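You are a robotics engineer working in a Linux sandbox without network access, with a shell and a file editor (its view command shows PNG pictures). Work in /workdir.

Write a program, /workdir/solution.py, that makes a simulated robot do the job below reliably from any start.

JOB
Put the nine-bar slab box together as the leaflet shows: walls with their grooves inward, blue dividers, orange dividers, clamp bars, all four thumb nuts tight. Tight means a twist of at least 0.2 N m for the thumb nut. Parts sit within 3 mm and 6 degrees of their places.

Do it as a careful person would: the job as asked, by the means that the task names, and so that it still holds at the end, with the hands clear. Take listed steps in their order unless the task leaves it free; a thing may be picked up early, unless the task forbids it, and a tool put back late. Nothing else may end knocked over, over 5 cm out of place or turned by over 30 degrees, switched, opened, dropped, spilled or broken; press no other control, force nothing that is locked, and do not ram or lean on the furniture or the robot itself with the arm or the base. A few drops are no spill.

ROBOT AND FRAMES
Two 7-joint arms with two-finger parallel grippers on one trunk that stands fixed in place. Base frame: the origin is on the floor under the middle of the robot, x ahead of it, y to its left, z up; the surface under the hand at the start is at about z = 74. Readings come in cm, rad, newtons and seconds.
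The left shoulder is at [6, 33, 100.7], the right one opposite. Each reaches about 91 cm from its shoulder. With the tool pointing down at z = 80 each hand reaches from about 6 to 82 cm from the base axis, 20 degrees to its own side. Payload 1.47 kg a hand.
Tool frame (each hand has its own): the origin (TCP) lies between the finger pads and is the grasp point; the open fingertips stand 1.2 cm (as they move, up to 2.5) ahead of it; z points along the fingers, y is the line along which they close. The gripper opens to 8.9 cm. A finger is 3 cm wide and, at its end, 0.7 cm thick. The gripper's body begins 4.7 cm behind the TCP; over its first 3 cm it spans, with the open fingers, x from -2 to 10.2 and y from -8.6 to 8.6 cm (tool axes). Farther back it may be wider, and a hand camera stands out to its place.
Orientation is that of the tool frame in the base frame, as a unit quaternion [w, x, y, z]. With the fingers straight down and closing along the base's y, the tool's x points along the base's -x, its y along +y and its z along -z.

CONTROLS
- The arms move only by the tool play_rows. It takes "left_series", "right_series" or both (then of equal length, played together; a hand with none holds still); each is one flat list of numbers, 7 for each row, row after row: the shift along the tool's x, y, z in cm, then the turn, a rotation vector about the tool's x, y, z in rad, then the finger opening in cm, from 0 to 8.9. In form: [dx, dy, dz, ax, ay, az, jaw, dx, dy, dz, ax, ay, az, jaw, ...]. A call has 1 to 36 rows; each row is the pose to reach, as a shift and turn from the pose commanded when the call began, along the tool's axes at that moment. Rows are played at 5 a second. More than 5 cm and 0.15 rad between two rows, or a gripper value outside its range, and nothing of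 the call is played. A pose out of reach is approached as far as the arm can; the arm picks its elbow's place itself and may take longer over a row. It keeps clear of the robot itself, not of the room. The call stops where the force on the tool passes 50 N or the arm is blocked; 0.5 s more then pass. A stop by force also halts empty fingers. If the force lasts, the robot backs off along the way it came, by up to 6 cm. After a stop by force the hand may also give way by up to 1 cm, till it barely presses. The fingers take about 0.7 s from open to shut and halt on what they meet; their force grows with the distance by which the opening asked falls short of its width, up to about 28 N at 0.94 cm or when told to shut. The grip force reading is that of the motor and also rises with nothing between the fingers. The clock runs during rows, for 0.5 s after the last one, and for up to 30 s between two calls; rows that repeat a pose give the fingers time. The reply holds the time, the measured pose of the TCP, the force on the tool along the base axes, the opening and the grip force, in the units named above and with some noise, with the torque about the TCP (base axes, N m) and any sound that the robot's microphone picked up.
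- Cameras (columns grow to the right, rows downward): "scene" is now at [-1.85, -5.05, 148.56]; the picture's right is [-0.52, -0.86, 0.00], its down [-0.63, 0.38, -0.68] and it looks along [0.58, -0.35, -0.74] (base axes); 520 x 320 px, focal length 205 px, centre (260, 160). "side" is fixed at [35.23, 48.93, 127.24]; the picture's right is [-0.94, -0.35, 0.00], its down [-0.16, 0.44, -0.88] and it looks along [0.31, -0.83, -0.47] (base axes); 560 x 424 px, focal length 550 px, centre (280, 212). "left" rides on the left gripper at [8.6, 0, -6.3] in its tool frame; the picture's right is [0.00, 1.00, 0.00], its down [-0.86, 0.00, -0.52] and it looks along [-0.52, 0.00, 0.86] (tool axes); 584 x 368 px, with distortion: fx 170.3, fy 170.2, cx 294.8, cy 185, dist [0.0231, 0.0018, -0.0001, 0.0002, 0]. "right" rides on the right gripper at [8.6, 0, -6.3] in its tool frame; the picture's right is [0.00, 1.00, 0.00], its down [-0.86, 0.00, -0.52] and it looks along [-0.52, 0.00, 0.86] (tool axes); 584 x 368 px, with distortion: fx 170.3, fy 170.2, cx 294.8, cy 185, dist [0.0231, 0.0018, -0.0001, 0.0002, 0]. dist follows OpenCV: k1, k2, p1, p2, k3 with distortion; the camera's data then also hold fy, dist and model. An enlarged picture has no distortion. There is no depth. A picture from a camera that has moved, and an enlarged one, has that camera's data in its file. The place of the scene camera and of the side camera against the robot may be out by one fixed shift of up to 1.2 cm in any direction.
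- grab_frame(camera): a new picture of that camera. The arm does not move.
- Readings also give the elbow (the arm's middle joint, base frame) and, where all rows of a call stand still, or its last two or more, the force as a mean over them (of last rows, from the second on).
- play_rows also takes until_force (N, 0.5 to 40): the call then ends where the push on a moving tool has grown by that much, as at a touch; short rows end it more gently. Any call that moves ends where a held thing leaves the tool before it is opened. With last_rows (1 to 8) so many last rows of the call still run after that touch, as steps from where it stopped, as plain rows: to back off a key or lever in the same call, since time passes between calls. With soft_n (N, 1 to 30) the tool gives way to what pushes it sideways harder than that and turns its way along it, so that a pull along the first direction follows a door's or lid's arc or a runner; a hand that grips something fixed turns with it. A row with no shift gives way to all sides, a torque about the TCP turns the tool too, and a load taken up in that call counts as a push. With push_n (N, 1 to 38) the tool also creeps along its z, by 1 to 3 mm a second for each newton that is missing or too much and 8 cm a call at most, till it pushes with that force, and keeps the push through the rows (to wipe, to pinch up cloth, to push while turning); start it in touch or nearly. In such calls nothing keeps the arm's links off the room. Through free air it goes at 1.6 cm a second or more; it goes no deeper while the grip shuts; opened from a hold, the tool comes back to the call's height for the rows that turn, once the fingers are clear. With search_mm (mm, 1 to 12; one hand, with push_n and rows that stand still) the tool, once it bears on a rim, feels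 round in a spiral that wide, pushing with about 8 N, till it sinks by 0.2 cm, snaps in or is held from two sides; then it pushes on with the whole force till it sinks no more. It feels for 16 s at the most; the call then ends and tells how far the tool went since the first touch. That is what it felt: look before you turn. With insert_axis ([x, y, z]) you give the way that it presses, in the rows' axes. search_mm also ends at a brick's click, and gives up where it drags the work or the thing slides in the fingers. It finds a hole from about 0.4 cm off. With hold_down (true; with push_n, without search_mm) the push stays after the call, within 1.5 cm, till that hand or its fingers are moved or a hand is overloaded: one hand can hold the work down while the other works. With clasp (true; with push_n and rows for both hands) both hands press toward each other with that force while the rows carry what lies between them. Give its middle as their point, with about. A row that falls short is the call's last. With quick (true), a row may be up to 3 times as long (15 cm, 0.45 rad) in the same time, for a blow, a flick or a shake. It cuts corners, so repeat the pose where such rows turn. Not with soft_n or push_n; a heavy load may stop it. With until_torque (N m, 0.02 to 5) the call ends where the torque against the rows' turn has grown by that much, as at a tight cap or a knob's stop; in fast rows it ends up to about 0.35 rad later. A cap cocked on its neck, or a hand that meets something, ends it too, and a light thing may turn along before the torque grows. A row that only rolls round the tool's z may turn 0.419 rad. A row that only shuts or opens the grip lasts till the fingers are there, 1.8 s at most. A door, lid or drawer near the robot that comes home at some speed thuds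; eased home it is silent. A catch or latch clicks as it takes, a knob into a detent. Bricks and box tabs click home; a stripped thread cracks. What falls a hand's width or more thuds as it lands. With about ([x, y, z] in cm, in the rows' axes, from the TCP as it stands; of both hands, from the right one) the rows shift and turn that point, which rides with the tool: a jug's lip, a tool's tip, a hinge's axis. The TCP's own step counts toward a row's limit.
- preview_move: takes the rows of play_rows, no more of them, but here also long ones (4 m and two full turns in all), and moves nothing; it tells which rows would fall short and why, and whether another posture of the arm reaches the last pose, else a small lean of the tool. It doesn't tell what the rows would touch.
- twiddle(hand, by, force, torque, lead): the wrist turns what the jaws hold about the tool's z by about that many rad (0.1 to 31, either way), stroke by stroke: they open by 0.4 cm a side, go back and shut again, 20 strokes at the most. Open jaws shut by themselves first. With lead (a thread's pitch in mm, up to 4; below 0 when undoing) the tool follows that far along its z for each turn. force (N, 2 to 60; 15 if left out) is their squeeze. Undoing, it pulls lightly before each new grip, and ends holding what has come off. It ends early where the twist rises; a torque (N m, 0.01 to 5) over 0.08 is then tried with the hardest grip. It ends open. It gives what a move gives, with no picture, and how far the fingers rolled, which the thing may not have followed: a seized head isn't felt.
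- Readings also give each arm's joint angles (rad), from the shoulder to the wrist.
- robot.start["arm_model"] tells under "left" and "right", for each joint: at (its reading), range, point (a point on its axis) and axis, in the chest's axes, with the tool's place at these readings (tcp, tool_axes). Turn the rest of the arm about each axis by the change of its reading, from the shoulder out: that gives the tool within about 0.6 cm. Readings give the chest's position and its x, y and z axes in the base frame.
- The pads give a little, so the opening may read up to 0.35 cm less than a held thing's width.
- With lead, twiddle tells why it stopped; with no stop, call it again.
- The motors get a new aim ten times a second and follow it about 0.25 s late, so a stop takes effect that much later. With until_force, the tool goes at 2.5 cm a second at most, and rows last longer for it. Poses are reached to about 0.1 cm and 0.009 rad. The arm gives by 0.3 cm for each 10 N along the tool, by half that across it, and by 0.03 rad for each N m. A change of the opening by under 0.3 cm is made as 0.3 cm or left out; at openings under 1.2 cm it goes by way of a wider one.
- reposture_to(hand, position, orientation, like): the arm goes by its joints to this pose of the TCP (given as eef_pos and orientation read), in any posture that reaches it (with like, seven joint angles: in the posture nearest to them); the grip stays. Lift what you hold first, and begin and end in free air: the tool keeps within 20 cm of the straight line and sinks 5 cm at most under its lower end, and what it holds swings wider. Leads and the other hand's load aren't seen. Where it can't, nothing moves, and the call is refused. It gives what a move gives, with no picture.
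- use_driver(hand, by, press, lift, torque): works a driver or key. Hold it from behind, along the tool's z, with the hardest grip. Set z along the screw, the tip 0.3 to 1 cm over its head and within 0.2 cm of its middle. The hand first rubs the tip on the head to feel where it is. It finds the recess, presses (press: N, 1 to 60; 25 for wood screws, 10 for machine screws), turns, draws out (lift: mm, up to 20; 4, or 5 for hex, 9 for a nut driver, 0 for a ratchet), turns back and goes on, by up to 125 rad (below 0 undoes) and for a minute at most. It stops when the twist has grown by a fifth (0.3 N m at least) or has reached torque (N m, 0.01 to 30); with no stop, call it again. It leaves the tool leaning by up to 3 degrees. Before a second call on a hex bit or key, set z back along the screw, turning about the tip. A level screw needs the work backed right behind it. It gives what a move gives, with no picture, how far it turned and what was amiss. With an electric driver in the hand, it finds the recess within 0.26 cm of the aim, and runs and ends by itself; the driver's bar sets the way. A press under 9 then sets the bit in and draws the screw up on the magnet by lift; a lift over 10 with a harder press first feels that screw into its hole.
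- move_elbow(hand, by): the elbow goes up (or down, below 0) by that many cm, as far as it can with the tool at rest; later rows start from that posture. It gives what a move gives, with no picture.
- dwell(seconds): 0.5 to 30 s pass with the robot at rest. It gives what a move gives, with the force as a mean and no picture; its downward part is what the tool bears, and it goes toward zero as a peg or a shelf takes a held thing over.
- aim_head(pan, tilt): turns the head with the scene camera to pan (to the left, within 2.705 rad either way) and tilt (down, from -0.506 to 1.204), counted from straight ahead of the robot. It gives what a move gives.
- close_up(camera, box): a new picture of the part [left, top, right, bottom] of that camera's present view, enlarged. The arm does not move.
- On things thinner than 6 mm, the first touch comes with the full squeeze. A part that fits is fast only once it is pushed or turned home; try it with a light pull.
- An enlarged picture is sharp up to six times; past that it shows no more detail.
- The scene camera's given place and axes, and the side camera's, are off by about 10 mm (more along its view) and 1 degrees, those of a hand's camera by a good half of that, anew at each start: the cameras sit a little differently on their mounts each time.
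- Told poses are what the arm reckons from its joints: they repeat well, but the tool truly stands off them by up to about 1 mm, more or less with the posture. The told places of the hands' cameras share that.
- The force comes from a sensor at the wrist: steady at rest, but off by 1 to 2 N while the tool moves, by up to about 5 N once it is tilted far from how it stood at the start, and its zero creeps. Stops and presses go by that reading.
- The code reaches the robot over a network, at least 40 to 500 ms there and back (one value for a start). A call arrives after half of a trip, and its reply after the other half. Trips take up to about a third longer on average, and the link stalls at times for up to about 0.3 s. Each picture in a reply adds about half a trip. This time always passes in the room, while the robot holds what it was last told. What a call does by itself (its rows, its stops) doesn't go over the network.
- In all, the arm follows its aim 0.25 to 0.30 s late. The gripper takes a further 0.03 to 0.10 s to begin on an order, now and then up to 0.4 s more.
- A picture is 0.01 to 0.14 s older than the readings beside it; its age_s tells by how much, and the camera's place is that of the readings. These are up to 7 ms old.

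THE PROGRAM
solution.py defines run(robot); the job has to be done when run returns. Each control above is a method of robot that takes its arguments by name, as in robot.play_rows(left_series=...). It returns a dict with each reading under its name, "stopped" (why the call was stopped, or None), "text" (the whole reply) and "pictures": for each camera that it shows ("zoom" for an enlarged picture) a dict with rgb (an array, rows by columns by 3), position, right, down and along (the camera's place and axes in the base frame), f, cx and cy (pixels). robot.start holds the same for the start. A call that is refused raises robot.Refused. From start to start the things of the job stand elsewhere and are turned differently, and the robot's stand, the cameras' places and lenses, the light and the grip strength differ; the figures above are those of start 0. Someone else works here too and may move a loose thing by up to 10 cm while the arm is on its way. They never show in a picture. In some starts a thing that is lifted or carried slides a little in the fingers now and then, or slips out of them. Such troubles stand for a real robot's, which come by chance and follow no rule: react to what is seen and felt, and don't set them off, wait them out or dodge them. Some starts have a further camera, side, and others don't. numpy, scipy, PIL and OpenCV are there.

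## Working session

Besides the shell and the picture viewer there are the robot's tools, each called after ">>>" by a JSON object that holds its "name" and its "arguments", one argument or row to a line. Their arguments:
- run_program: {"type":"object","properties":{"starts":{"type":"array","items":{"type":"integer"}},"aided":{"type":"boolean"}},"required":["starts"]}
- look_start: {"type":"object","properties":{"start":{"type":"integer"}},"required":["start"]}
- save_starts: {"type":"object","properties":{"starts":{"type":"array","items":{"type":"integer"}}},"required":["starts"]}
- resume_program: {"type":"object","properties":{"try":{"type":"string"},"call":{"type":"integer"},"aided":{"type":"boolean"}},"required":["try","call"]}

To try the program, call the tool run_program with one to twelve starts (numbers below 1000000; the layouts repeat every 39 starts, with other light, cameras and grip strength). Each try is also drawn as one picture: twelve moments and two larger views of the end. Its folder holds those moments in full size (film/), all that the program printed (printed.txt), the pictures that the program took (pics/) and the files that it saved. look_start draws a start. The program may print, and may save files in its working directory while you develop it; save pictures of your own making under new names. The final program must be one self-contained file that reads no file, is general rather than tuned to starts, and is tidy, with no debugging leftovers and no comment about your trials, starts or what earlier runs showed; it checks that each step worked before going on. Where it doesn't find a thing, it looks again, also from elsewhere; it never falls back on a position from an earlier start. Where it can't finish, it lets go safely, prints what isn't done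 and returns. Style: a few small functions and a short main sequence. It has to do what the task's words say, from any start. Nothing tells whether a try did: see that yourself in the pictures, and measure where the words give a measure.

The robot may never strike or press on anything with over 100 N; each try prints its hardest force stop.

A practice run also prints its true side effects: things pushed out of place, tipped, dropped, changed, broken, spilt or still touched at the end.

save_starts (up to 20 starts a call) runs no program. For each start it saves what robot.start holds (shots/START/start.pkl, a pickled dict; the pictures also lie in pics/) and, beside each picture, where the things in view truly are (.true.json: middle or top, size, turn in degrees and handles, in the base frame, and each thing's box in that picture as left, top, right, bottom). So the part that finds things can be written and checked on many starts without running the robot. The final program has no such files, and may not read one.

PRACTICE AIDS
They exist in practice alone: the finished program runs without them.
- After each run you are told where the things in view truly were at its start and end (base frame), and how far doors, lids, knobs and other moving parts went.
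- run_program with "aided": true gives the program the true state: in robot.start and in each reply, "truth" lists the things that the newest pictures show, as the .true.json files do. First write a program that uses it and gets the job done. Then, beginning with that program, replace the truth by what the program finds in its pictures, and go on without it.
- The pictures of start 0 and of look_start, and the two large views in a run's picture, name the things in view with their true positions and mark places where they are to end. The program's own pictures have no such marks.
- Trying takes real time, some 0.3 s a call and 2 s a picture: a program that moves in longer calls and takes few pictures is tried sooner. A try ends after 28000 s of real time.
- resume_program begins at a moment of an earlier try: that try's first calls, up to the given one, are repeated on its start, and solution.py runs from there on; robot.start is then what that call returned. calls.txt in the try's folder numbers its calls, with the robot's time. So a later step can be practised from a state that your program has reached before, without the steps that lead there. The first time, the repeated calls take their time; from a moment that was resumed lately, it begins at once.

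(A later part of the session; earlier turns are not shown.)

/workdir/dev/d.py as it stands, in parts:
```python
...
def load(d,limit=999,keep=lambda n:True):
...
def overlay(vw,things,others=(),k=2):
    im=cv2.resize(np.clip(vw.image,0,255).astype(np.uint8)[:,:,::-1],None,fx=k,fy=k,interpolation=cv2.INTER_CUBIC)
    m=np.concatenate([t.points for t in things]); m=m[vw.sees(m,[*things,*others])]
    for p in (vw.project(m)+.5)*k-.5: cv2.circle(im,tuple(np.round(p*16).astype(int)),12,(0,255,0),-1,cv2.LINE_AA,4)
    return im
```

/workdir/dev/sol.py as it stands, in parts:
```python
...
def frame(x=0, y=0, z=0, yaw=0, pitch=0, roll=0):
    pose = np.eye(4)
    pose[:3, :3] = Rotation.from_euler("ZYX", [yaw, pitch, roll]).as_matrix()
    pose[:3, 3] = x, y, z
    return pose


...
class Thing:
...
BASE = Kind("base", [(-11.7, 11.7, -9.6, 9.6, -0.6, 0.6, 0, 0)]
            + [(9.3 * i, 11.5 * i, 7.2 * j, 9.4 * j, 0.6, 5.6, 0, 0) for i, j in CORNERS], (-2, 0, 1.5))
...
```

```bash
cd /workdir/dev; f(){ W=170 ./lg $1 $2 $3 | sed -E 's/moved \[[^]]*\]//; s/n=1( v=2)?//; s/; the commanded.*//; s/stopped in row.*: /STOP /' | grep -v 'grab_frame\|dwell' ; }; f 037_start71 287 322; echo; f 037_start71 366 388; echo ==72; f 037_start72 131 162; echo ==103; f 037_start103 237 246
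```

```text
#grasp short wall@[68.9 -7.3 77.1 0.1] [68.94 -7.29 79.3 0.09 0 180]
215 repos p=[68.96,-7.37,89.44] a=0.2,-0.2,-0.2 F=[-0.8,0.9,1.1] T=[-0.13,-0.12,0.01] g=0.0
216 play_ p=[68.96,-7.35,89.49] a=0.2,-0.1,-0.1 F=[-0.9,1.0,1.3] T=[-0.14,-0.14,0.0] g=2.59
217 play_ p=[68.95,-7.21,85.32] a=0.2,-0.1,-0.1 F=[-0.7,1.0,1.4] T=[-0.14,-0.12,0.0] g=2.59
218 play_ p=[68.94,-7.27,79.3] a=0.2,-0.2,-0.1 F=[-0.8,1.0,1.3] T=[-0.15,-0.13,0.01] g=2.59
 #lower -> -0.00 [68.94 -7.29 79.3 0.09 0 180]
219 play_ p=[68.94,-7.28,79.3] a=0.2,-0.1,-0.1 F=[-0.8,1.1,1.3] T=[-0.15,-0.18,0.01] g=1.19
220 play_ p=[68.9,-7.34,89.47] a=0.2,-0.2,-0.1 F=[-0.9,0.9,0.5] T=[-0.14,-0.13,0.0] g=1.19
221 play_ p=[68.92,-7.3,89.5] a=0.3,-0.2,-0.1 F=[-0.9,1.1,0.5] T=[-0.16,-0.13,0.0] g=1.19
222 repos p=[61.1,-22.31,93.0] a=0.9,0.1,-0.0 F=[-0.8,1.1,0.5] T=[-0.16,-0.12,0.0] g=1.19
225 repos p=[61.23,-32.19,92.95] a=0.9,0.1,-0.1 F=[-0.8,0.8,0.2] T=[-0.12,-0.12,0.01] g=1.19
 #fit base n=3 v=2 q=0.77 at [64.31 -27.26 74.6 90.74]  true [64.2, -27.4, 78.1] -89.0 0 err [0.11 0.14 -3.5]
228 repos p=[64.23,-17.54,89.55] a=1.0,-0.0,-0.2 F=[-0.9,1.2,0.4] T=[-0.18,-0.13,0.0] g=1.19
#ease_in [64.18 -17.36 79.9 0.74 0 -180] 5
229 play_ p=[64.24,-17.33,86.21] a=1.0,-0.0,-0.2 F=[-0.8,1.1,0.4] T=[-0.17,-0.12,0.01] g=1.19
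230 play_ p=[64.23,-17.37,85.82] a=1.0,-0.0,-0.2 F=[-0.7,1.1,0.4] T=[-0.16,-0.11,0.0] g=1.19
231 play_ p=[64.19,-17.34,85.54] a=1.0,-0.0,-0.2 F=[-0.7,1.3,0.4] T=[-0.19,-0.1,0.0] g=1.19
232 play_ p=[64.19,-17.33,85.31] a=1.0,-0.0,-0.2 F=[-0.7,1.3,0.4] T=[-0.19,-0.11,0.0] g=1.19
233 play_ p=[64.19,-17.34,85.07] a=1.0,-0.0,-0.2 F=[-0.8,1.1,0.4] T=[-0.16,-0.13,0.0] g=1.19
234 play_ p=[64.2,-17.35,84.81] a=1.0,-0.0,-0.2 F=[-0.6,1.2,0.5] T=[-0.18,-0.1,0.0] g=1.19
235 play_ p=[64.17,-17.34,84.59] a=1.0,-0.0,-0.2 F=[-1.3,1.2,0.9] T=[-0.17,-0.12,0.01] g=1.19
236 play_ p=[64.12,-17.35,84.45] a=0.9,0.1,-0.2 F=[-3.7,0.9,2.9] T=[-0.18,-0.17,-0.03] g=1.19
237 play_ p=[64.24,-17.41,84.83] a=1.0,-0.0,-0.2 F=[-0.7,1.2,0.6] T=[-0.19,-0.11,0.01] g=1.19
238 play_ p=[64.25,-17.16,84.82] a=1.0,-0.0,-0.2 F=[-0.6,0.7,0.7] T=[-0.16,-0.09,-0.01] g=1.19
239 play_ p=[64.15,-17.27,84.43] a=1.0,0.1,-0.3 F=[-4.4,-0.2,3.8] T=[-0.23,-0.18,0.01] g=1.19
240 play_ p=[64.2,-17.17,84.8] a=1.0,-0.0,-0.2 F=[-0.7,1.1,0.4] T=[-0.17,-0.11,-0.01] g=1.19
241 play_ p=[64.21,-17.61,84.76] a=1.0,-0.0,-0.2 F=[-0.8,1.1,0.6] T=[-0.17,-0.12,0.0] g=1.19
242 play_ p=[64.14,-17.48,84.37] a=1.0,-0.1,-0.1 F=[-3.0,2.3,1.8] T=[-0.18,-0.09,-0.03] g=1.19
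243 play_ p=[64.14,-17.48,84.37] a=1.0,-0.1,-0.1 F=[-3.2,2.1,1.7] T=[-0.15,-0.11,-0.04] g=1.19
244 play_ p=[64.06,-17.48,83.35] a=0.8,-0.0,0.0 F=[-3.7,1.6,2.1] T=[-0.17,-0.14,-0.03] g=1.19 STOP the force on the tool changed by as much as w
 #lower -> 3.75 [64.18 -17.54 79.6 0.74 0 -180] 4.70
 #ease_in -> False

 #ease_in -> False
#set_down short wall@[68.9 -7.3 77.1 0.1] right
281 play_ p=[64.05,-17.33,89.54] a=1.0,0.2,-0.0 F=[-0.8,1.1,0.5] T=[-0.16,-0.12,0.0] g=1.19
282 repos p=[48.98,-7.03,89.53] a=-14.0,-0.1,-0.1 F=[-0.9,1.2,0.5] T=[-0.18,-0.14,0.0] g=1.19
283 play_ p=[48.94,-7.01,84.09] a=-13.9,-0.1,-0.2 F=[-1.1,0.9,0.4] T=[-0.15,-0.15,0.0] g=1.19
284 play_ p=[49.02,-6.94,78.25] a=-13.9,-0.3,-0.2 F=[-1.2,0.9,2.8] T=[-0.13,0.0,0.02] g=1.19
 #lower -> 0.05 [49. -7. 78.2 -13.83 0 180]
285 play_ p=[49.0,-6.97,78.23] a=-13.9,-0.3,-0.2 F=[-0.9,1.0,1.3] T=[-0.16,-0.14,0.0] g=2.63
286 play_ p=[48.98,-6.92,89.51] a=-13.9,-0.1,0.1 F=[-0.9,1.4,1.2] T=[-0.2,-0.15,0.0] g=2.63
 #attempt -> False
#attempt short wall@[49. -7. 76.5 -13.8] [9.9 0 3.1 -90 0 0]
287 repos p=[45.44,-0.99,92.45] a=-13.9,8.4,-0.0 F=[-1.3,0.8,1.6] T=[-0.1,-0.16,-0.01] g=2.63
290 repos p=[43.04,-10.68,92.42] a=-13.8,8.6,0.4 F=[-1.3,1.0,1.4] T=[-0.14,-0.17,-0.02] g=2.63
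 #fit short wall  q=0.71 at [49.02 -6.9 76.5 -13.97]  true [49.0, -7.0, 76.5] -14.0 0 err [0.02 0.1 0]
 #fit short wall  q=0.47 at [48.37 -6.81 76.5 -13.82]  true [49.0, -7.0, 76.5] -14.0 0 err [-0.63 0.19 0]
#grasp short wall@[49. -6.9 76.5 -14.] [49.02 -6.9 78.7 -13.97 0 -180]
293 repos p=[49.0,-6.88,89.51] a=-14.1,0.1,0.0 F=[-0.9,1.3,1.3] T=[-0.19,-0.14,0.01] g=2.63
294 play_ p=[49.04,-6.9,89.52] a=-14.1,0.2,0.0 F=[-0.9,1.1,1.4] T=[-0.17,-0.14,0.0] g=2.63
295 play_ p=[49.04,-6.88,84.74] a=-14.1,0.2,0.0 F=[-0.6,1.0,1.4] T=[-0.15,-0.11,-0.01] g=2.63
==72
#grasp long wall@[68.8 -45. 77.1 180] [68.79 -45.05 79.3 -0.01 0 -180]
99 repos p=[68.77,-45.1,89.44] a=-0.0,-0.2,-0.1 F=[0.1,-0.3,0.0] T=[0.04,0.01,0.01] g=1.4
100 play_ p=[68.77,-45.02,89.49] a=-0.0,-0.1,-0.1 F=[0.1,0.3,0.2] T=[-0.04,0.01,0.01] g=2.59
101 play_ p=[68.75,-45.0,85.33] a=0.0,-0.1,0.0 F=[0.2,0.4,0.2] T=[-0.04,0.03,0.01] g=2.59
102 play_ p=[68.8,-45.02,79.22] a=0.0,-0.1,0.0 F=[0.0,0.2,-0.1] T=[-0.01,0.01,0.01] g=2.59
 #lower -> -0.08 [68.79 -45.05 79.3 -0.01 0 -180]
103 play_ p=[68.83,-45.02,79.28] a=0.0,-0.1,0.0 F=[0.1,0.3,0.1] T=[-0.02,-0.04,0.01] g=1.2
104 play_ p=[68.74,-45.11,89.54] a=-0.0,-0.1,-0.1 F=[-0.2,0.5,-1.1] T=[-0.06,-0.04,0.0] g=1.2
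105 play_ p=[68.75,-45.09,89.49] a=-0.0,-0.1,-0.1 F=[0.1,0.3,-1.2] T=[-0.03,0.02,0.01] g=1.2
106 repos p=[75.16,-26.85,93.33] a=-94.0,-0.6,3.4 F=[0.1,0.3,-1.2] T=[-0.03,0.01,0.0] g=1.2
109 repos p=[65.96,-26.11,93.02] a=-94.0,-0.0,-0.0 F=[0.2,0.3,-1.0] T=[-0.04,0.03,0.0] g=1.2
 #fit base  q=0.46 at [70.85 -29.83 74.6 85.11]  true [70.9, -29.5, 78.1] -94.0 0 err [-0.05 -0.33 -3.5]
112 repos p=[63.08,-29.17,89.49] a=-94.9,0.1,0.3 F=[0.1,0.1,-0.8] T=[0.0,0.01,0.0] g=1.2
#ease_in [63.08 -29.2 79.88 -94.89 0 -180] 5
113 play_ p=[63.03,-29.19,86.18] a=-94.9,0.1,0.2 F=[0.2,0.0,-1.2] T=[0.0,0.03,0.0] g=1.2
114 play_ p=[63.08,-29.19,85.8] a=-95.1,0.1,0.2 F=[0.0,0.2,-1.1] T=[-0.02,-0.01,0.01] g=1.2
115 play_ p=[63.04,-29.2,85.51] a=-94.9,0.1,0.2 F=[0.3,0.2,-0.8] T=[-0.01,0.04,0.01] g=1.2
116 play_ p=[63.05,-29.21,85.28] a=-94.9,0.1,0.2 F=[0.2,0.3,-1.0] T=[-0.03,0.03,0.01] g=1.2
117 play_ p=[63.05,-29.19,84.99] a=-94.9,0.1,0.2 F=[0.2,0.3,-0.9] T=[-0.03,0.02,0.01] g=1.2
118 play_ p=[63.06,-29.2,84.81] a=-94.9,0.3,0.2 F=[0.3,0.4,0.1] T=[-0.11,0.02,0.02] g=1.2
119 play_ p=[63.09,-29.2,84.69] a=-95.0,0.4,0.3 F=[-0.6,0.7,1.8] T=[-0.24,0.0,0.03] g=1.2
120 play_ p=[63.05,-29.2,85.0] a=-95.0,-0.0,0.2 F=[0.0,0.3,-1.3] T=[-0.03,-0.01,0.0] g=1.2
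121 play_ p=[63.28,-29.26,84.99] a=-95.0,0.1,0.2 F=[0.1,0.6,-1.0] T=[-0.07,0.01,0.01] g=1.2
122 play_ p=[63.29,-29.31,84.59] a=-95.1,0.4,0.3 F=[-0.8,-0.8,1.0] T=[-0.26,0.01,-0.04] g=1.2
123 play_ p=[63.23,-29.21,84.97] a=-94.9,0.2,0.2 F=[-0.3,-1.2,-0.8] T=[-0.04,-0.01,0.01] g=1.2
124 play_ p=[62.89,-29.13,85.04] a=-94.9,-0.0,0.2 F=[0.1,0.1,-0.9] T=[-0.01,0.02,0.0] g=1.2
125 play_ p=[62.93,-29.2,84.56] a=-94.9,0.2,0.3 F=[0.0,0.3,-0.1] T=[-0.07,-0.01,0.01] g=1.2
126 play_ p=[62.9,-29.19,84.41] a=-94.9,0.4,0.3 F=[0.1,0.6,1.7] T=[-0.21,0.03,-0.01] g=1.2
==103
#grasp long wall@[73.9 -50.1 77.1 -180] [67.92 -50.13 79.3 0.04 0 -180]
178 repos p=[67.91,-50.23,89.5] a=0.1,-0.2,-0.1 F=[0.0,-0.4,0.3] T=[0.05,0.02,0.0] g=2.64
179 play_ p=[67.95,-50.13,89.51] a=0.1,-0.1,0.0 F=[-0.1,-0.4,0.2] T=[0.05,0.0,0.0] g=2.64
180 play_ p=[67.97,-50.09,85.36] a=0.2,-0.1,0.1 F=[0.4,-0.1,0.1] T=[0.02,0.07,0.0] g=2.64
181 play_ p=[67.95,-50.14,79.27] a=0.1,-0.2,0.0 F=[0.4,-0.3,0.5] T=[0.04,0.07,0.0] g=2.64
 #lower -> -0.03 [67.92 -50.13 79.3 0.04 0 -180]
182 play_ p=[67.95,-50.12,79.27] a=0.1,-0.2,0.0 F=[0.2,-0.1,0.5] T=[0.02,0.04,-0.01] g=1.2
183 play_ p=[67.94,-50.1,89.51] a=0.1,-0.3,0.0 F=[-0.1,-0.2,-1.3] T=[0.02,0.06,-0.01] g=1.2
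#turn_upright long wall@[73.9 -50.1 77.1 -180]
184 repos p=[56.94,-30.1,92.73] a=46.3,-0.0,-0.1 F=[0.2,-0.5,-0.5] T=[0.03,0.07,0.0] g=1.2
```

```bash
cd /workdir/dev; f(){ W=200 ./lg $1 $2 $3 | sed -E 's/moved \[[^]]*\]//; s/n=1( v=2)?//; s/; the commanded.*//; s/stopped in row.*: /STOP /' | grep -v 'grab_frame\|dwell' ; }; f 037_start77 343 372; echo ==104; f 037_start104 125 154;  for s in 70 71 72 73 74 75 76 77 80 95 103 104; do echo "$s $(W=250 ./lg 037_start$s | grep -m1 '#find base' | cut -c22-60) $(W=250 ./lg 037_start$s | grep -m1 '#fit base' | sed -E 's/moved \[[^]]*\]//')"; done
```

```text
#grasp short wall@[69.7 -49.8 77.2 179.6] [69.67 -49.38 79.32 -0.43 0.13 169.13]
250 repos p=[69.74,-47.43,89.51] a=-0.4,-0.1,-10.7 F=[-0.2,-0.4,0.5] T=[0.12,-0.04,0.01] g=1.4
251 play_ p=[69.7,-47.46,89.51] a=-0.5,-0.1,-10.9 F=[-0.4,-0.8,0.2] T=[0.15,-0.07,0.02] g=2.59
252 play_ p=[69.71,-48.25,85.34] a=-0.5,-0.1,-10.8 F=[-0.3,-0.5,0.6] T=[0.12,-0.05,0.01] g=2.59
253 play_ p=[69.69,-49.42,79.35] a=-0.5,-0.1,-10.8 F=[-0.3,-0.7,0.4] T=[0.14,-0.06,0.02] g=2.59
 #lower -> 0.03 [69.67 -49.38 79.32 -0.43 0.13 169.13]
254 play_ p=[69.79,-48.83,79.37] a=-0.1,-0.1,-9.5 F=[0.4,4.7,1.0] T=[0.75,0.02,0.05] g=1.27
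255 play_ p=[69.61,-49.46,93.48] a=-0.5,-0.2,-10.8 F=[-0.3,-0.5,-0.8] T=[0.09,-0.03,0.02] g=1.2
256 play_ p=[69.66,-49.41,93.48] a=-0.5,-0.1,-10.9 F=[-0.3,-0.7,-0.1] T=[0.15,-0.06,0.02] g=1.2
257 repos p=[61.73,-23.34,93.02] a=0.5,0.1,-0.0 F=[-0.1,-0.5,0.0] T=[0.07,-0.02,-0.01] g=1.2
260 repos p=[61.86,-33.11,92.93] a=0.5,-0.0,-0.1 F=[-0.2,-0.5,0.2] T=[0.09,-0.04,0.01] g=1.2
 #fit base n=4 v=2 q=0.81 at [64.83 -28.28 74.6 90.22]  true [64.7, -28.4, 78.1] -90.0 0 err [0.13 0.12 -3.5]
263 repos p=[65.11,-37.96,89.49] a=0.5,-0.0,-0.1 F=[0.0,-0.9,-0.5] T=[0.14,0.01,0.01] g=1.2
#ease_in [64.99 -38.18 80.04 0.22 0 -180] 5
264 play_ p=[64.99,-38.16,86.33] a=0.0,-0.0,0.1 F=[-0.5,-0.5,-0.3] T=[0.08,-0.08,0.0] g=1.2
265 play_ p=[64.96,-38.15,85.97] a=0.0,-0.1,0.1 F=[0.4,-0.4,-0.2] T=[0.07,0.05,0.02] g=1.2
266 play_ p=[64.99,-38.15,85.74] a=0.0,-0.1,0.1 F=[-0.1,-0.7,-0.2] T=[0.12,-0.02,0.01] g=1.2
267 play_ p=[64.98,-38.15,85.46] a=0.0,-0.1,0.1 F=[0.0,-0.9,-0.3] T=[0.14,0.0,0.01] g=1.2
268 play_ p=[64.94,-38.15,85.24] a=0.0,-0.1,0.1 F=[0.1,-0.3,-0.1] T=[0.05,0.0,0.02] g=1.2
269 play_ p=[64.97,-38.16,84.95] a=0.0,-0.1,0.1 F=[-0.5,-0.6,-0.1] T=[0.1,-0.08,0.02] g=1.2
270 play_ p=[65.03,-38.18,84.74] a=0.1,-0.1,0.1 F=[-0.1,0.0,-0.2] T=[0.04,0.06,0.03] g=1.2
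271 play_ p=[65.03,-38.18,84.47] a=0.0,-0.0,0.1 F=[-0.2,-0.4,-0.2] T=[0.07,-0.03,0.0] g=1.2
272 play_ p=[65.03,-38.18,84.46] a=0.1,-0.1,0.1 F=[-0.1,-0.3,-0.4] T=[0.06,-0.02,0.0] g=1.2
273 play_ p=[65.05,-38.16,82.5] a=0.1,0.2,0.1 F=[-0.1,-0.6,1.1] T=[0.05,0.04,0.03] g=1.2 STOP the force on the tool changed by as much as was asked
 #lower -> 2.76 [64.99 -38.18 79.74 0.22 0 -180] 4.70
 #ease_in -> False
==104
#grasp long wall@[68.8 -45.5 77. -179.8] [68.75 -45.11 79.16 0.21 -0.58 168.81]
95 repos p=[68.81,-43.1,89.49] a=0.2,0.4,-11.3 F=[0.0,-0.3,-0.4] T=[0.03,0.0,-0.01] g=1.4
96 play_ p=[68.79,-43.02,89.48] a=0.2,0.4,-11.3 F=[-0.4,0.1,0.1] T=[-0.01,-0.05,0.01] g=2.59
97 play_ p=[68.71,-43.96,85.15] a=0.2,0.4,-11.3 F=[-0.2,-0.1,0.3] T=[0.02,-0.02,0.0] g=2.59
98 play_ p=[68.72,-45.1,79.14] a=0.2,0.4,-11.3 F=[-0.3,-0.2,0.3] T=[0.04,-0.03,0.01] g=2.59
 #lower -> -0.02 [68.75 -45.11 79.16 0.21 -0.58 168.81]
99 play_ p=[68.78,-44.57,79.1] a=0.2,0.6,-9.6 F=[-0.5,4.8,0.2] T=[0.69,-0.02,-0.08] g=1.32
100 play_ p=[68.74,-45.13,93.53] a=0.1,0.3,-11.1 F=[-0.2,-0.2,-1.0] T=[0.04,-0.01,-0.01] g=1.19
101 play_ p=[68.75,-45.05,93.46] a=0.2,0.4,-11.1 F=[-0.3,-0.3,-0.6] T=[0.06,-0.03,-0.01] g=1.19
102 repos p=[75.05,-24.72,93.35] a=-89.8,-0.2,3.5 F=[-0.3,-0.4,-0.5] T=[0.06,-0.04,0.0] g=1.19
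105 repos p=[65.74,-24.71,93.01] a=-90.0,-0.0,0.2 F=[-0.5,-0.1,-0.5] T=[0.0,-0.07,0.0] g=1.19
 #fit base  q=0.63 at [70.82 -27.66 74.6 90.25]  true [70.8, -27.7, 78.1] -90.0 0 err [0.02 0.04 -3.5]
108 repos p=[63.01,-27.71,89.53] a=-90.0,-0.0,0.2 F=[-0.5,0.1,-0.8] T=[-0.02,-0.05,0.0] g=1.19
#ease_in [63.02 -27.73 79.93 -89.75 0 180] 5
109 play_ p=[63.01,-27.7,86.21] a=-90.0,-0.0,0.2 F=[-0.4,-0.1,-0.8] T=[0.01,-0.04,-0.01] g=1.19
110 play_ p=[63.04,-27.69,85.78] a=-90.0,-0.0,0.2 F=[-0.4,-0.1,-0.6] T=[0.01,-0.04,0.0] g=1.19
111 play_ p=[63.05,-27.71,85.56] a=-90.0,-0.0,0.2 F=[-0.4,0.1,-0.6] T=[-0.01,-0.03,0.0] g=1.19
112 play_ p=[63.05,-27.69,85.32] a=-90.0,-0.0,0.2 F=[-0.4,-0.1,-0.8] T=[0.02,-0.03,0.0] g=1.19
113 play_ p=[63.03,-27.68,85.07] a=-90.0,-0.0,0.2 F=[-0.4,-0.2,-0.5] T=[0.03,-0.04,0.0] g=1.19
114 play_ p=[63.02,-27.7,84.84] a=-90.0,-0.0,0.2 F=[-0.5,-0.2,-0.9] T=[0.03,-0.06,0.0] g=1.19
115 play_ p=[63.03,-27.71,84.6] a=-90.0,-0.0,0.2 F=[-0.3,0.2,-0.7] T=[-0.03,-0.03,-0.01] g=1.19
116 play_ p=[63.04,-27.72,84.32] a=-90.0,-0.0,0.2 F=[-0.3,-0.1,-0.6] T=[0.0,-0.03,0.0] g=1.19
117 play_ p=[63.03,-27.71,84.34] a=-90.0,-0.0,0.2 F=[-0.4,0.0,-0.8] T=[-0.02,-0.05,0.0] g=1.19
118 play_ p=[63.06,-27.65,83.5] a=-90.0,-0.1,0.2 F=[-0.3,0.4,0.1] T=[0.01,-0.03,0.01] g=1.19 STOP the force on the tool changed by as much as was asked
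 #lower -> 3.87 [63.02 -27.73 79.63 -89.75 0 180] 4.70
 #ease_in -> False
70 at [67.21 -26.1 74.6 -88.75] 27.7s  #fit base n=1 v=2 q=0.73 at [67.24 -26.03 74.6 91.21]  true [67.3, -26.0, 78.1] -89.0 0 err [-0.06 -0.03 -3.5]
71 at [70.73 -27.22 74.6 90.69] 9.5s  #fit base n=1 v=2 q=0.66 at [70.71 -27.26 74.6 90.7]  true [70.6, -27.3, 78.1] -89.0 0 err [0.11 0.04 -3.5]
72 at [70.75 -29.45 74.6 85.86] 5.5s  #fit base n=1 v=2 q=0.46 at [70.85 -29.83 74.6 85.11]  true [70.9, -29.5, 78.1] -94.0 0 err [-0.05 -0.33 -3.5]
73 at [71.03 -27.68 74.6 90.85] 26.7s  #fit base n=1 v=2 q=0.55 at [70.89 -27.65 74.6 91.06]  true [70.8, -27.5, 78.1] -89.0 0 err [0.09 -0.15 -3.5]
74 at [71.44 -28.34 74.6 90] 22.0s  #fit base n=1 v=2 q=0.52 at [71.35 -28.38 74.6 90.11]  true [71.3, -28.4, 78.1] -90.0 0 err [0.05 0.02 -3.5]
75 at [68.63 -28.28 74.6 86.67] 7.8s  #fit base n=1 v=2 q=0.55 at [68.61 -28.22 74.6 86.7]  true [68.6, -28.3, 78.1] -93.0 0 err [0.01 0.08 -3.5]
76 at [71.19 -34.6 74.6 90.75] 18.0s  #fit base n=1 v=2 q=0.62 at [71.14 -34.61 74.6 90.78]  true [71.1, -34.6, 78.1] -89.0 0 err [0.04 -0.01 -3.5]
77 at [71.5 -28.3 74.6 90.07] 9.2s  #fit base n=1 v=2 q=0.70 at [71.43 -28.36 74.6 90]  true [71.4, -28.4, 78.1] -90.0 0 err [0.03 0.04 -3.5]
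80 at [71.43 -37.09 74.6 -91.54] 23.3s  #fit base n=1 v=2 q=0.57 at [71.47 -37.08 74.6 88.38]  true [71.5, -37.0, 78.1] -91.0 0 err [-0.03 -0.08 -3.5]
95 at [69.71 -37.32 74.6 89.6] 20.8s  #fit base n=1 v=2 q=0.66 at [69.71 -37.3 74.6 89.81]  true [69.7, -37.4, 78.1] -90.0 0 err [0.01 0.1 -3.5]
103 at [75.92 -34.9 74.6 -93.96] 27.7s  #fit base n=1 v=2 q=0.41 at [76.01 -34.99 74.6 86.07]  true [75.9, -34.9, 78.1] -94.0 0 err [0.11 -0.09 -3.5]
104 at [70.79 -27.69 74.6 90.19] 28.1s  #fit base n=1 v=2 q=0.63 at [70.82 -27.66 74.6 90.25]  true [70.8, -27.7, 78.1] -90.0 0 err [0.02 0.04 -3.5]
```

```bash
cd /workdir/dev; cat d.py; export OMP_NUM_THREADS=1 OPENBLAS_NUM_THREADS=1; cat > t21.py <<'E'
from dr import *
V=load('037_start72',keep=lambda n:n<45 or 105<n<113)
vs=[v for v in V if v.n>105]
b=Thing(BASE,frame(70.85,-29.83,74.6,np.radians(85.11)))
ims=[overlay(v,[b],(),1.5) for v in vs]+[cv2.resize(np.uint8(v.image[:,:,::-1]),None,fx=1.5,fy=1.5) for v in vs]
cv2.imwrite('/workdir/pics/m1.png',np.vstack([np.hstack(ims[:2]),np.hstack(ims[2:])]))
E
python3 t21.py 2>&1 | tail -5
```

```text
"""dev: load survey data from a spied run"""
import numpy as np, cv2, spy, mont, time, pickle, os, sol, warnings
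from sol import *
warnings.simplefilter('ignore')
np.set_printoptions(precision=2,suppress=True,linewidth=200)
class Fake:
    def __init__(s,start): s.start=start
def load(d,limit=999,keep=lambda n:True):
    L=spy.load(d); R=Arm(Fake(L[0][2]),'right'); V=[]
    for n,(name,kw,r) in list(enumerate(L))[1:]:
        if 'right_eef_pos' in r: R.reply=r
        if name in('grab_frame','close_up') and kw['camera']=='right' and len(V)<limit and keep(n):
            p=dict(list(r['pictures'].values())[0]); p['rgb']=cv2.imread(p['file'])[:,:,::-1]
            v=View(p,R.pose,R.mount,[(R.pose,gripper_blocks(R.gap))]); v.n=n; v.truth=r.get('truth',[]); v.file=p['file']; V.append(v)
    f=f'/workdir/runs/{d}/mount.npy'
    if os.path.exists(f): R.mount[:]=np.load(f)
    else:
        t=time.time(); m=R.mount.copy(); calibrate(V[:8]); np.save(f,R.mount); c=coords(inv(m)@R.mount); print(d,'calib %.1fs'%(time.time()-t),c[:3],np.degrees(c[3:]))
    return V
KINDS={k.name:k for k in (BASE,LONG,SHORT,BLUE,ORANGE,BAR,NUT)}
def tthing(t):
    n=t['name'].replace('slab box ','')
    if n not in KINDS: return None
    c=list(t['centre'])
    if n=='base': c[2]=74.6
    if 'divider' in n and abs(c[2]-77.05)<.06: c[2]=77.05
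    if 'divider' in n and abs(c[2]-77.65)<.06: c[2]=77.65
    return Thing(KINDS[n],frame(*c,np.radians(t['yaw'])))
def tthings(V):
    out=[]
    for v in V:
        for t in filter(None,map(tthing,v.truth)):
            if not any(o.kind is t.kind and norm(o.pose[:3,3]-t.pose[:3,3])<.5 for o in out): out.append(t)
    return out
def err(a,b):
    e=coords(inv(b)@a); e[3:]=np.degrees(e[3:]); return e
def overlay(vw,things,others=(),k=2):
    im=cv2.resize(np.clip(vw.image,0,255).astype(np.uint8)[:,:,::-1],None,fx=k,fy=k,interpolation=cv2.INTER_CUBIC)
    m=np.concatenate([t.points for t in things]); m=m[vw.sees(m,[*things,*others])]
    for p in (vw.project(m)+.5)*k-.5: cv2.circle(im,tuple(np.round(p*16).astype(int)),12,(0,255,0),-1,cv2.LINE_AA,4)
    return im
037_start72 calib 2.7s [0.19 0.27 0.14] [-0.02  0.41 -0.04]
```

View /workdir/pics/m1.png

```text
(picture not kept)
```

```bash
cd /workdir/dev; export OMP_NUM_THREADS=1 OPENBLAS_NUM_THREADS=1; cat t16.py; cat > t22.py <<'E'
from dr import *
import collections
L=spy.load('037_start70')
for n in range(784,792):
    print(n,L[n][0],L[n][2].get('right_joint angles'),np.round(L[n][1].get('like',0),2))
C=collections.Counter()
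for d in sorted(glob.glob('/workdir/runs/0[23]*_start*/replies.pkl')):
    try: L=spy.load(d.split('/')[-2])
    except StopIteration: continue
    for name,kw,r in L:
        s=r.get('stopped') or r.get('refused')
        if s: C[name[:5]+': '+''.join(c for c in s if not c.isdigit())[:170]]+=1
for k,v in C.most_common(): print(v,k)
E
python3 t22.py 2>&1 | tail -40; grep -h '#find_fallen' ../runs/0[123]*/log.txt | sed -E 's/ +/ /g' | awk '{for(i=1;i<=NF;i++) if($i=="err" && $(i-1)<25) print}' | cut -c14-150 | head -50
```

```text
"""dev: postures, old against new"""
from d import *
import sol_025, glob, sys
start=pickle.load(open('/workdir/shots/0/start.pkl','rb'))
N=Arm(Fake(start),'right'); O=sol_025.Arm(Fake(start),'right')
post=np.array([-0.3,-49.8]); rng_=np.array(start['arm_model']['right']['range'])
def room(A,q):
    _,P=A.forward(q); pts=np.vstack([np.linspace(P[1],P[3],10),np.linspace(P[3],P[5],10)])
    return norm(pts[:,:2]-post,axis=1).min(),P[3]
def stat(A,g):
    q=A.posture(g); t,_=A.forward(q); r,e=room(A,q)
    return r,norm((t-g)[:3]*[20,20,20,1]),np.minimum(q-rng_[:,0],rng_[:,1]-q).min(),q,e
if __name__=='__main__':
    G={}
    for d in sorted(glob.glob('/workdir/runs/02[0-5]_*')):
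        if not os.path.exists(d+'/replies.pkl'): continue
        for name,kw,r in spy.load(d.split('/')[-1]):
            if name=='reposture_to' and kw['hand']=='right':
                g=from_axes(Rotation.from_quat(np.roll(kw['orientation'],-1)).as_matrix().T,kw['position'])
                if g[2,2]>-0.985: G[tuple(np.round(coords(g)*[.3,.3,.3,4,4,4]))]=g
    print(len(G))
    R=[(stat(O,g),stat(N,g),g) for g in G.values()]
    for k,n in enumerate(('room','res','lim')):
        print(n,*[np.percentile([r[i][k] for r in R],[0,1,5,50,95,99,100]) for i in (0,1)])
    for key in (lambda r:r[1][0],lambda r:-r[1][1],lambda r:r[1][2],lambda r:r[1][3][1]):
        print()
        for o,n,g in sorted(R,key=key)[:4]: print(coords(g),'old',np.array(o[:3]),'new',np.array(n[:3]),n[3],n[4])
784 play_rows [0.387, 1.079, -0.019, 1.014, -0.401, 0.168, 0.469] 0
785 play_rows [0.389, 1.079, -0.019, 1.014, -0.401, 0.168, 0.469] 0
786 reposture_to [0.476, 0.73, -0.089, 1.375, 0.087, 0.59, -0.03] [ 0.49  0.73 -0.1   1.37  0.1   0.59 -0.03]
787 reposture_to [0.813, 0.73, -0.553, 1.379, 0.449, 0.925, -0.23] [ 0.83  0.74 -0.58  1.38  0.47  0.93 -0.24]
788 reposture_to [0.853, 0.7, -0.599, 1.374, 0.405, 1.185, -0.223] [ 0.88  0.72 -0.65  1.37  0.44  1.2  -0.24]
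789 reposture_to [0.93, 0.346, -0.405, 1.995, -0.229, 0.459, 0.749] [ 0.95  0.34 -0.42  2.   -0.22  0.45  0.75]
790 reposture_to [1.285, 0.346, -0.742, 2.14, -0.709, 0.257, 1.307] [ 1.31  0.35 -0.77  2.14 -0.69  0.24  1.29]
791 reposture_to None [-1.97 -0.41  2.39  2.39 -0.5  -0.55  0.59]
947 play_: stopped in row  (right hand): the force on the tool changed by as much as was asked; the commanded pose now lies on the row's line, as far along as the tool got
214 play_: stopped in row  (right hand): the torque grew by the amount asked; the commanded pose is now the measured one
150 play_: stopped in row  (right hand): it sank and bears again, or is held from two sides; the commanded pose is now the measured one
25 play_: stopped in row  (right hand): the held thing left the tool; the commanded pose is now the measured one
14 repos: stopped (right hand): the held thing left the tool; the commanded pose is now the measured one
10 repos: it found no way there; nothing moved
2 repos: stopped (right hand): the arm was blocked (upper arm on something outside); the commanded pose is now the measured one
1 repos: stopped (right hand): the arm was blocked (forearm on something outside); the commanded pose is now the measured one
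1 play_: stopped in row  (right hand): the force on the tool passed its limit at  N (the readings are from after the stop); the commanded pose is now the measured one
1 play_: stopped in row  (left hand): the force on the tool changed by as much as was asked; the commanded pose now lies on the row's line, as far along as the tool got
1 play_: stopped in row  (left hand): the arm was blocked; the commanded pose is now the measured one
 long wall True at [ 64.76 -20.19 78.21 -2.24 1.58 -28.39] true [65.0, -19.8, 76.5] -1.0 0 err [-0.24 -0.39 1.71]
 long wall True at [ 68.62 -47.98 78.15 -161.42 -10.71 -3.62] true [68.6, -47.9, 78.2] -161.0 11 err [ 0.02 -0.08 -0.05]
 orange divider True at [ 68.8 -56.97 77.05 179.76 0. 0. ] true [68.8, -56.9, 77.1] -180.0 0 err [-0. -0.07 -0.05]
 orange divider True at [ 66.8 -16.25 76.63 -2.53 2.66 3.81] true [66.8, -16.3, 76.5] -2.0 0 err [-0. 0.05 0.13]
 orange divider True at [ 66.74 -16.34 76.75 -2.48 -0.4 1.83] true [66.8, -16.3, 76.5] -2.0 0 err [-0.06 -0.04 0.25]
 orange divider True at [ 66.94 -16.35 76.71 -2.18 0.13 1.61] true [66.8, -16.3, 76.5] -2.0 0 err [ 0.14 -0.05 0.21]
 orange divider True at [ 66.86 -16.39 76.66 -2.37 0.44 1.91] true [66.8, -16.3, 76.5] -2.0 0 err [ 0.06 -0.09 0.16]
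 orange divider True at [ 64.34 -18.49 77.75 -0.54 -1.36 -166.7 ] true [66.8, -16.3, 76.5] -2.0 0 err [-2.46 -2.19 1.25]
 orange divider True at [ 64.07 -18.49 77.84 0.01 0.24 -166.65] true [66.8, -16.3, 76.5] -2.0 0 err [-2.73 -2.19 1.34]
 orange divider True at [ 64.27 -18.45 77.91 -0.17 -0.17 -163.96] true [66.8, -16.3, 76.5] -2.0 0 err [-2.53 -2.15 1.41]
 orange divider True at [ 64.32 -18.57 77.81 0.16 -0.27 -166.56] true [66.8, -16.3, 76.5] -2.0 0 err [-2.48 -2.27 1.31]
 orange divider True at [ 64.21 -18.22 77.98 -0.01 0.2 -157.51] true [66.8, -16.3, 76.5] -2.0 0 err [-2.59 -1.92 1.48]
 orange divider True at [ 64.06 -18.4 77.84 -0.05 0.41 -165.35] true [66.8, -16.3, 76.5] -2.0 0 err [-2.74 -2.1 1.34]
 orange divider True at [ 64.04 -18.44 77.78 -0.02 0.12 -166.07] true [66.8, -16.3, 76.5] -2.0 0 err [-2.76 -2.14 1.28]
 orange divider True at [ 64.01 -18.47 77.89 -0.21 0.42 -166.03] true [66.8, -16.3, 76.5] -2.0 0 err [-2.79 -2.17 1.39]
 short wall True at [69.26 -7.48 77.1 0.04 -0. 0. ] true [69.3, -7.4, 77.1] 0.0 0 err [-0.04 -0.08 0. ]
 blue divider True at [68.33 -3.4 77.05 -0.09 0. 0. ] true [68.4, -3.4, 77.1] 0.0 0 err [-0.07 0. -0.05]
 clamp bar True at [ 53.95 -18.51 74.5 -93.96 0. 0. ] true [53.9, -18.5, 74.5] -94.0 0 err [ 0.05 -0.01 -0. ]
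 thumb nut True at [ 49.16 8.76 74.19 -179.8 4.04 30.68] true [55.8, -18.8, 81.8] -46.0 0 err [-6.64 27.56 -7.61]
 thumb nut True at [ 47.53 6.42 74.05 172.09 4.49 44.58] true [55.8, -18.8, 81.8] -46.0 0 err [-8.27 25.22 -7.75]
 thumb nut True at [ 47.72 6.21 74.13 171.58 3.12 45.35] true [55.8, -18.8, 81.8] -46.0 0 err [-8.08 25.01 -7.67]
 thumb nut True at [ 54.17 4.93 75.1 -179.65 11.35 45.63] true [55.8, -18.8, 81.8] -46.0 0 err [-1.63 23.73 -6.7 ]
 thumb nut True at [ 47.27 6.05 74.15 -178.42 -4.62 45.46] true [55.8, -18.8, 81.8] -46.0 0 err [-8.53 24.85 -7.65]
 thumb nut True at [ 47.26 6.16 74.11 178.02 0.74 43.22] true [55.8, -18.8, 81.8] -46.0 0 err [-8.54 24.96 -7.69]
 thumb nut True at [ 46.39 7.9 74.12 -175.48 -11.09 42.27] true [55.8, -18.8, 81.8] -46.0 0 err [-9.41 26.7 -7.68]
 blue divider True at [68.88 -3.35 77.05 0.01 -0. 0. ] true [68.9, -3.4, 77.1] 0.0 0 err [-0.02 0.05 -0.05]
 long wall True at [ 62.1 -26.23 77.61 -79.76 -0.29 -0.48] true [62.1, -26.2, 77.7] -80.0 0 err [-0. -0.03 -0.09]
 long wall True at [ 67.89 -26.89 77.66 -63.78 0.06 0.82] true [67.8, -26.9, 77.7] -64.0 0 err [ 0.09 0.01 -0.04]
 clamp bar True at [ 69.77 -25.97 80.54 98.3 -0.05 -5.1 ] true [69.7, -26.0, 80.7] -82.0 0 err [ 0.07 0.03 -0.16]
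 clamp bar True at [ 67.63 -26.25 80.37 99.62 -0.71 -21.06] true [67.5, -26.2, 80.7] -80.0 0 err [ 0.13 -0.05 -0.33]
 thumb nut True at [ 57.84 -27.25 81.2 173.42 -0.87 58.42] true [54.1, -20.1, 81.8] 73.0 0 err [ 3.74 -7.15 -0.6 ]
 thumb nut True at [ 58.57 -27.27 80.7 -170.04 -11.11 107.65] true [54.1, -20.1, 81.8] 73.0 0 err [ 4.47 -7.17 -1.1 ]
 thumb nut True at [ 64.3 -26.71 80.75 -172.68 -7.66 100.37] true [70.9, -17.5, 81.8] -127.0 0 err [-6.6 -9.21 -1.05]
 thumb nut True at [ 64.3 -27.16 78.54 -170.1 13.04 -78.75] true [70.9, -17.5, 81.8] -127.0 0 err [-6.6 -9.66 -3.26]
 thumb nut True at [ 67.54 -26.29 80.8 -158.36 -8.68 97.08] true [70.9, -17.5, 81.8] -127.0 0 err [-3.36 -8.79 -1. ]
 thumb nut True at [ 63.51 -26.58 81.25 177.81 8.15 63.58] true [54.1, -20.1, 81.8] 73.0 0 err [ 9.41 -6.48 -0.55]
 thumb nut True at [ 64.25 -26.44 80.88 -160.35 -8.35 100.47] true [70.9, -17.4, 81.8] -127.0 0 err [-6.65 -9.04 -0.92]
 thumb nut True at [ 64.25 -26.64 80.73 -160.89 -2.58 -61.99] true [70.9, -17.4, 81.8] -127.0 0 err [-6.65 -9.24 -1.07]
 thumb nut True at [ 63.24 -27.55 79.39 -159.95 2.95 117.02] true [54.1, -20.1, 81.8] 73.0 0 err [ 9.14 -7.45 -2.41]
 thumb nut True at [ 64.24 -26.34 81.19 -172.81 -5.08 64.05] true [70.9, -17.4, 81.8] -127.0 0 err [-6.66 -8.94 -0.61]
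 thumb nut True at [ 64.27 -26.33 81.13 -161.74 -15.3 60.32] true [70.9, -17.4, 81.8] -127.0 0 err [-6.63 -8.93 -0.67]
 thumb nut True at [ 67.48 -26.26 80.79 -155.26 -6.03 96.9 ] true [70.9, -17.4, 81.8] -127.0 0 err [-3.42 -8.86 -1.01]
 short wall True at [ 68.37 -45.2 77.13 -179.58 0.36 4.5 ] true [68.3, -45.1, 77.1] -180.0 0 err [ 0.07 -0.1 0.03]
 blue divider True at [ 61.54 -28.61 77.65 85.78 -0. 0. ] true [61.4, -28.5, 77.7] -94.0 0 err [ 0.14 -0.11 -0.05]
 long wall True at [ 68.9 -11.77 77.1 0.01 -0. 0. ] true [68.9, -11.7, 77.1] 0.0 0 err [ 0. -0.07 0. ]
 long wall True at [ 68.91 -11.11 77.11 -0.12 0.8 14.71] true [68.9, -11.7, 77.1] 0.0 0 err [0.01 0.59 0.01]
 clamp bar True at [ 50.47 -51.74 74.14 -86.98 -0.6 -9.03] true [50.5, -51.8, 74.5] -87.0 0 err [-0.03 0.06 -0.36]
 long wall True at [ 70.27 -29.87 77.66 74.59 0.04 -1.59] true [70.1, -29.8, 77.7] 75.0 0 err [ 0.17 -0.07 -0.04]
 clamp bar True at [ 50.23 -51.82 74.25 -86.58 -0.37 -6.86] true [50.3, -51.8, 74.5] -87.0 0 err [-0.07 -0.02 -0.25]
 long wall True at [ 65.92 -20.22 77.62 -62.99 0.27 7.73] true [65.5, -20.4, 77.7] -63.0 0 err [ 0.42 0.18 -0.08]
```

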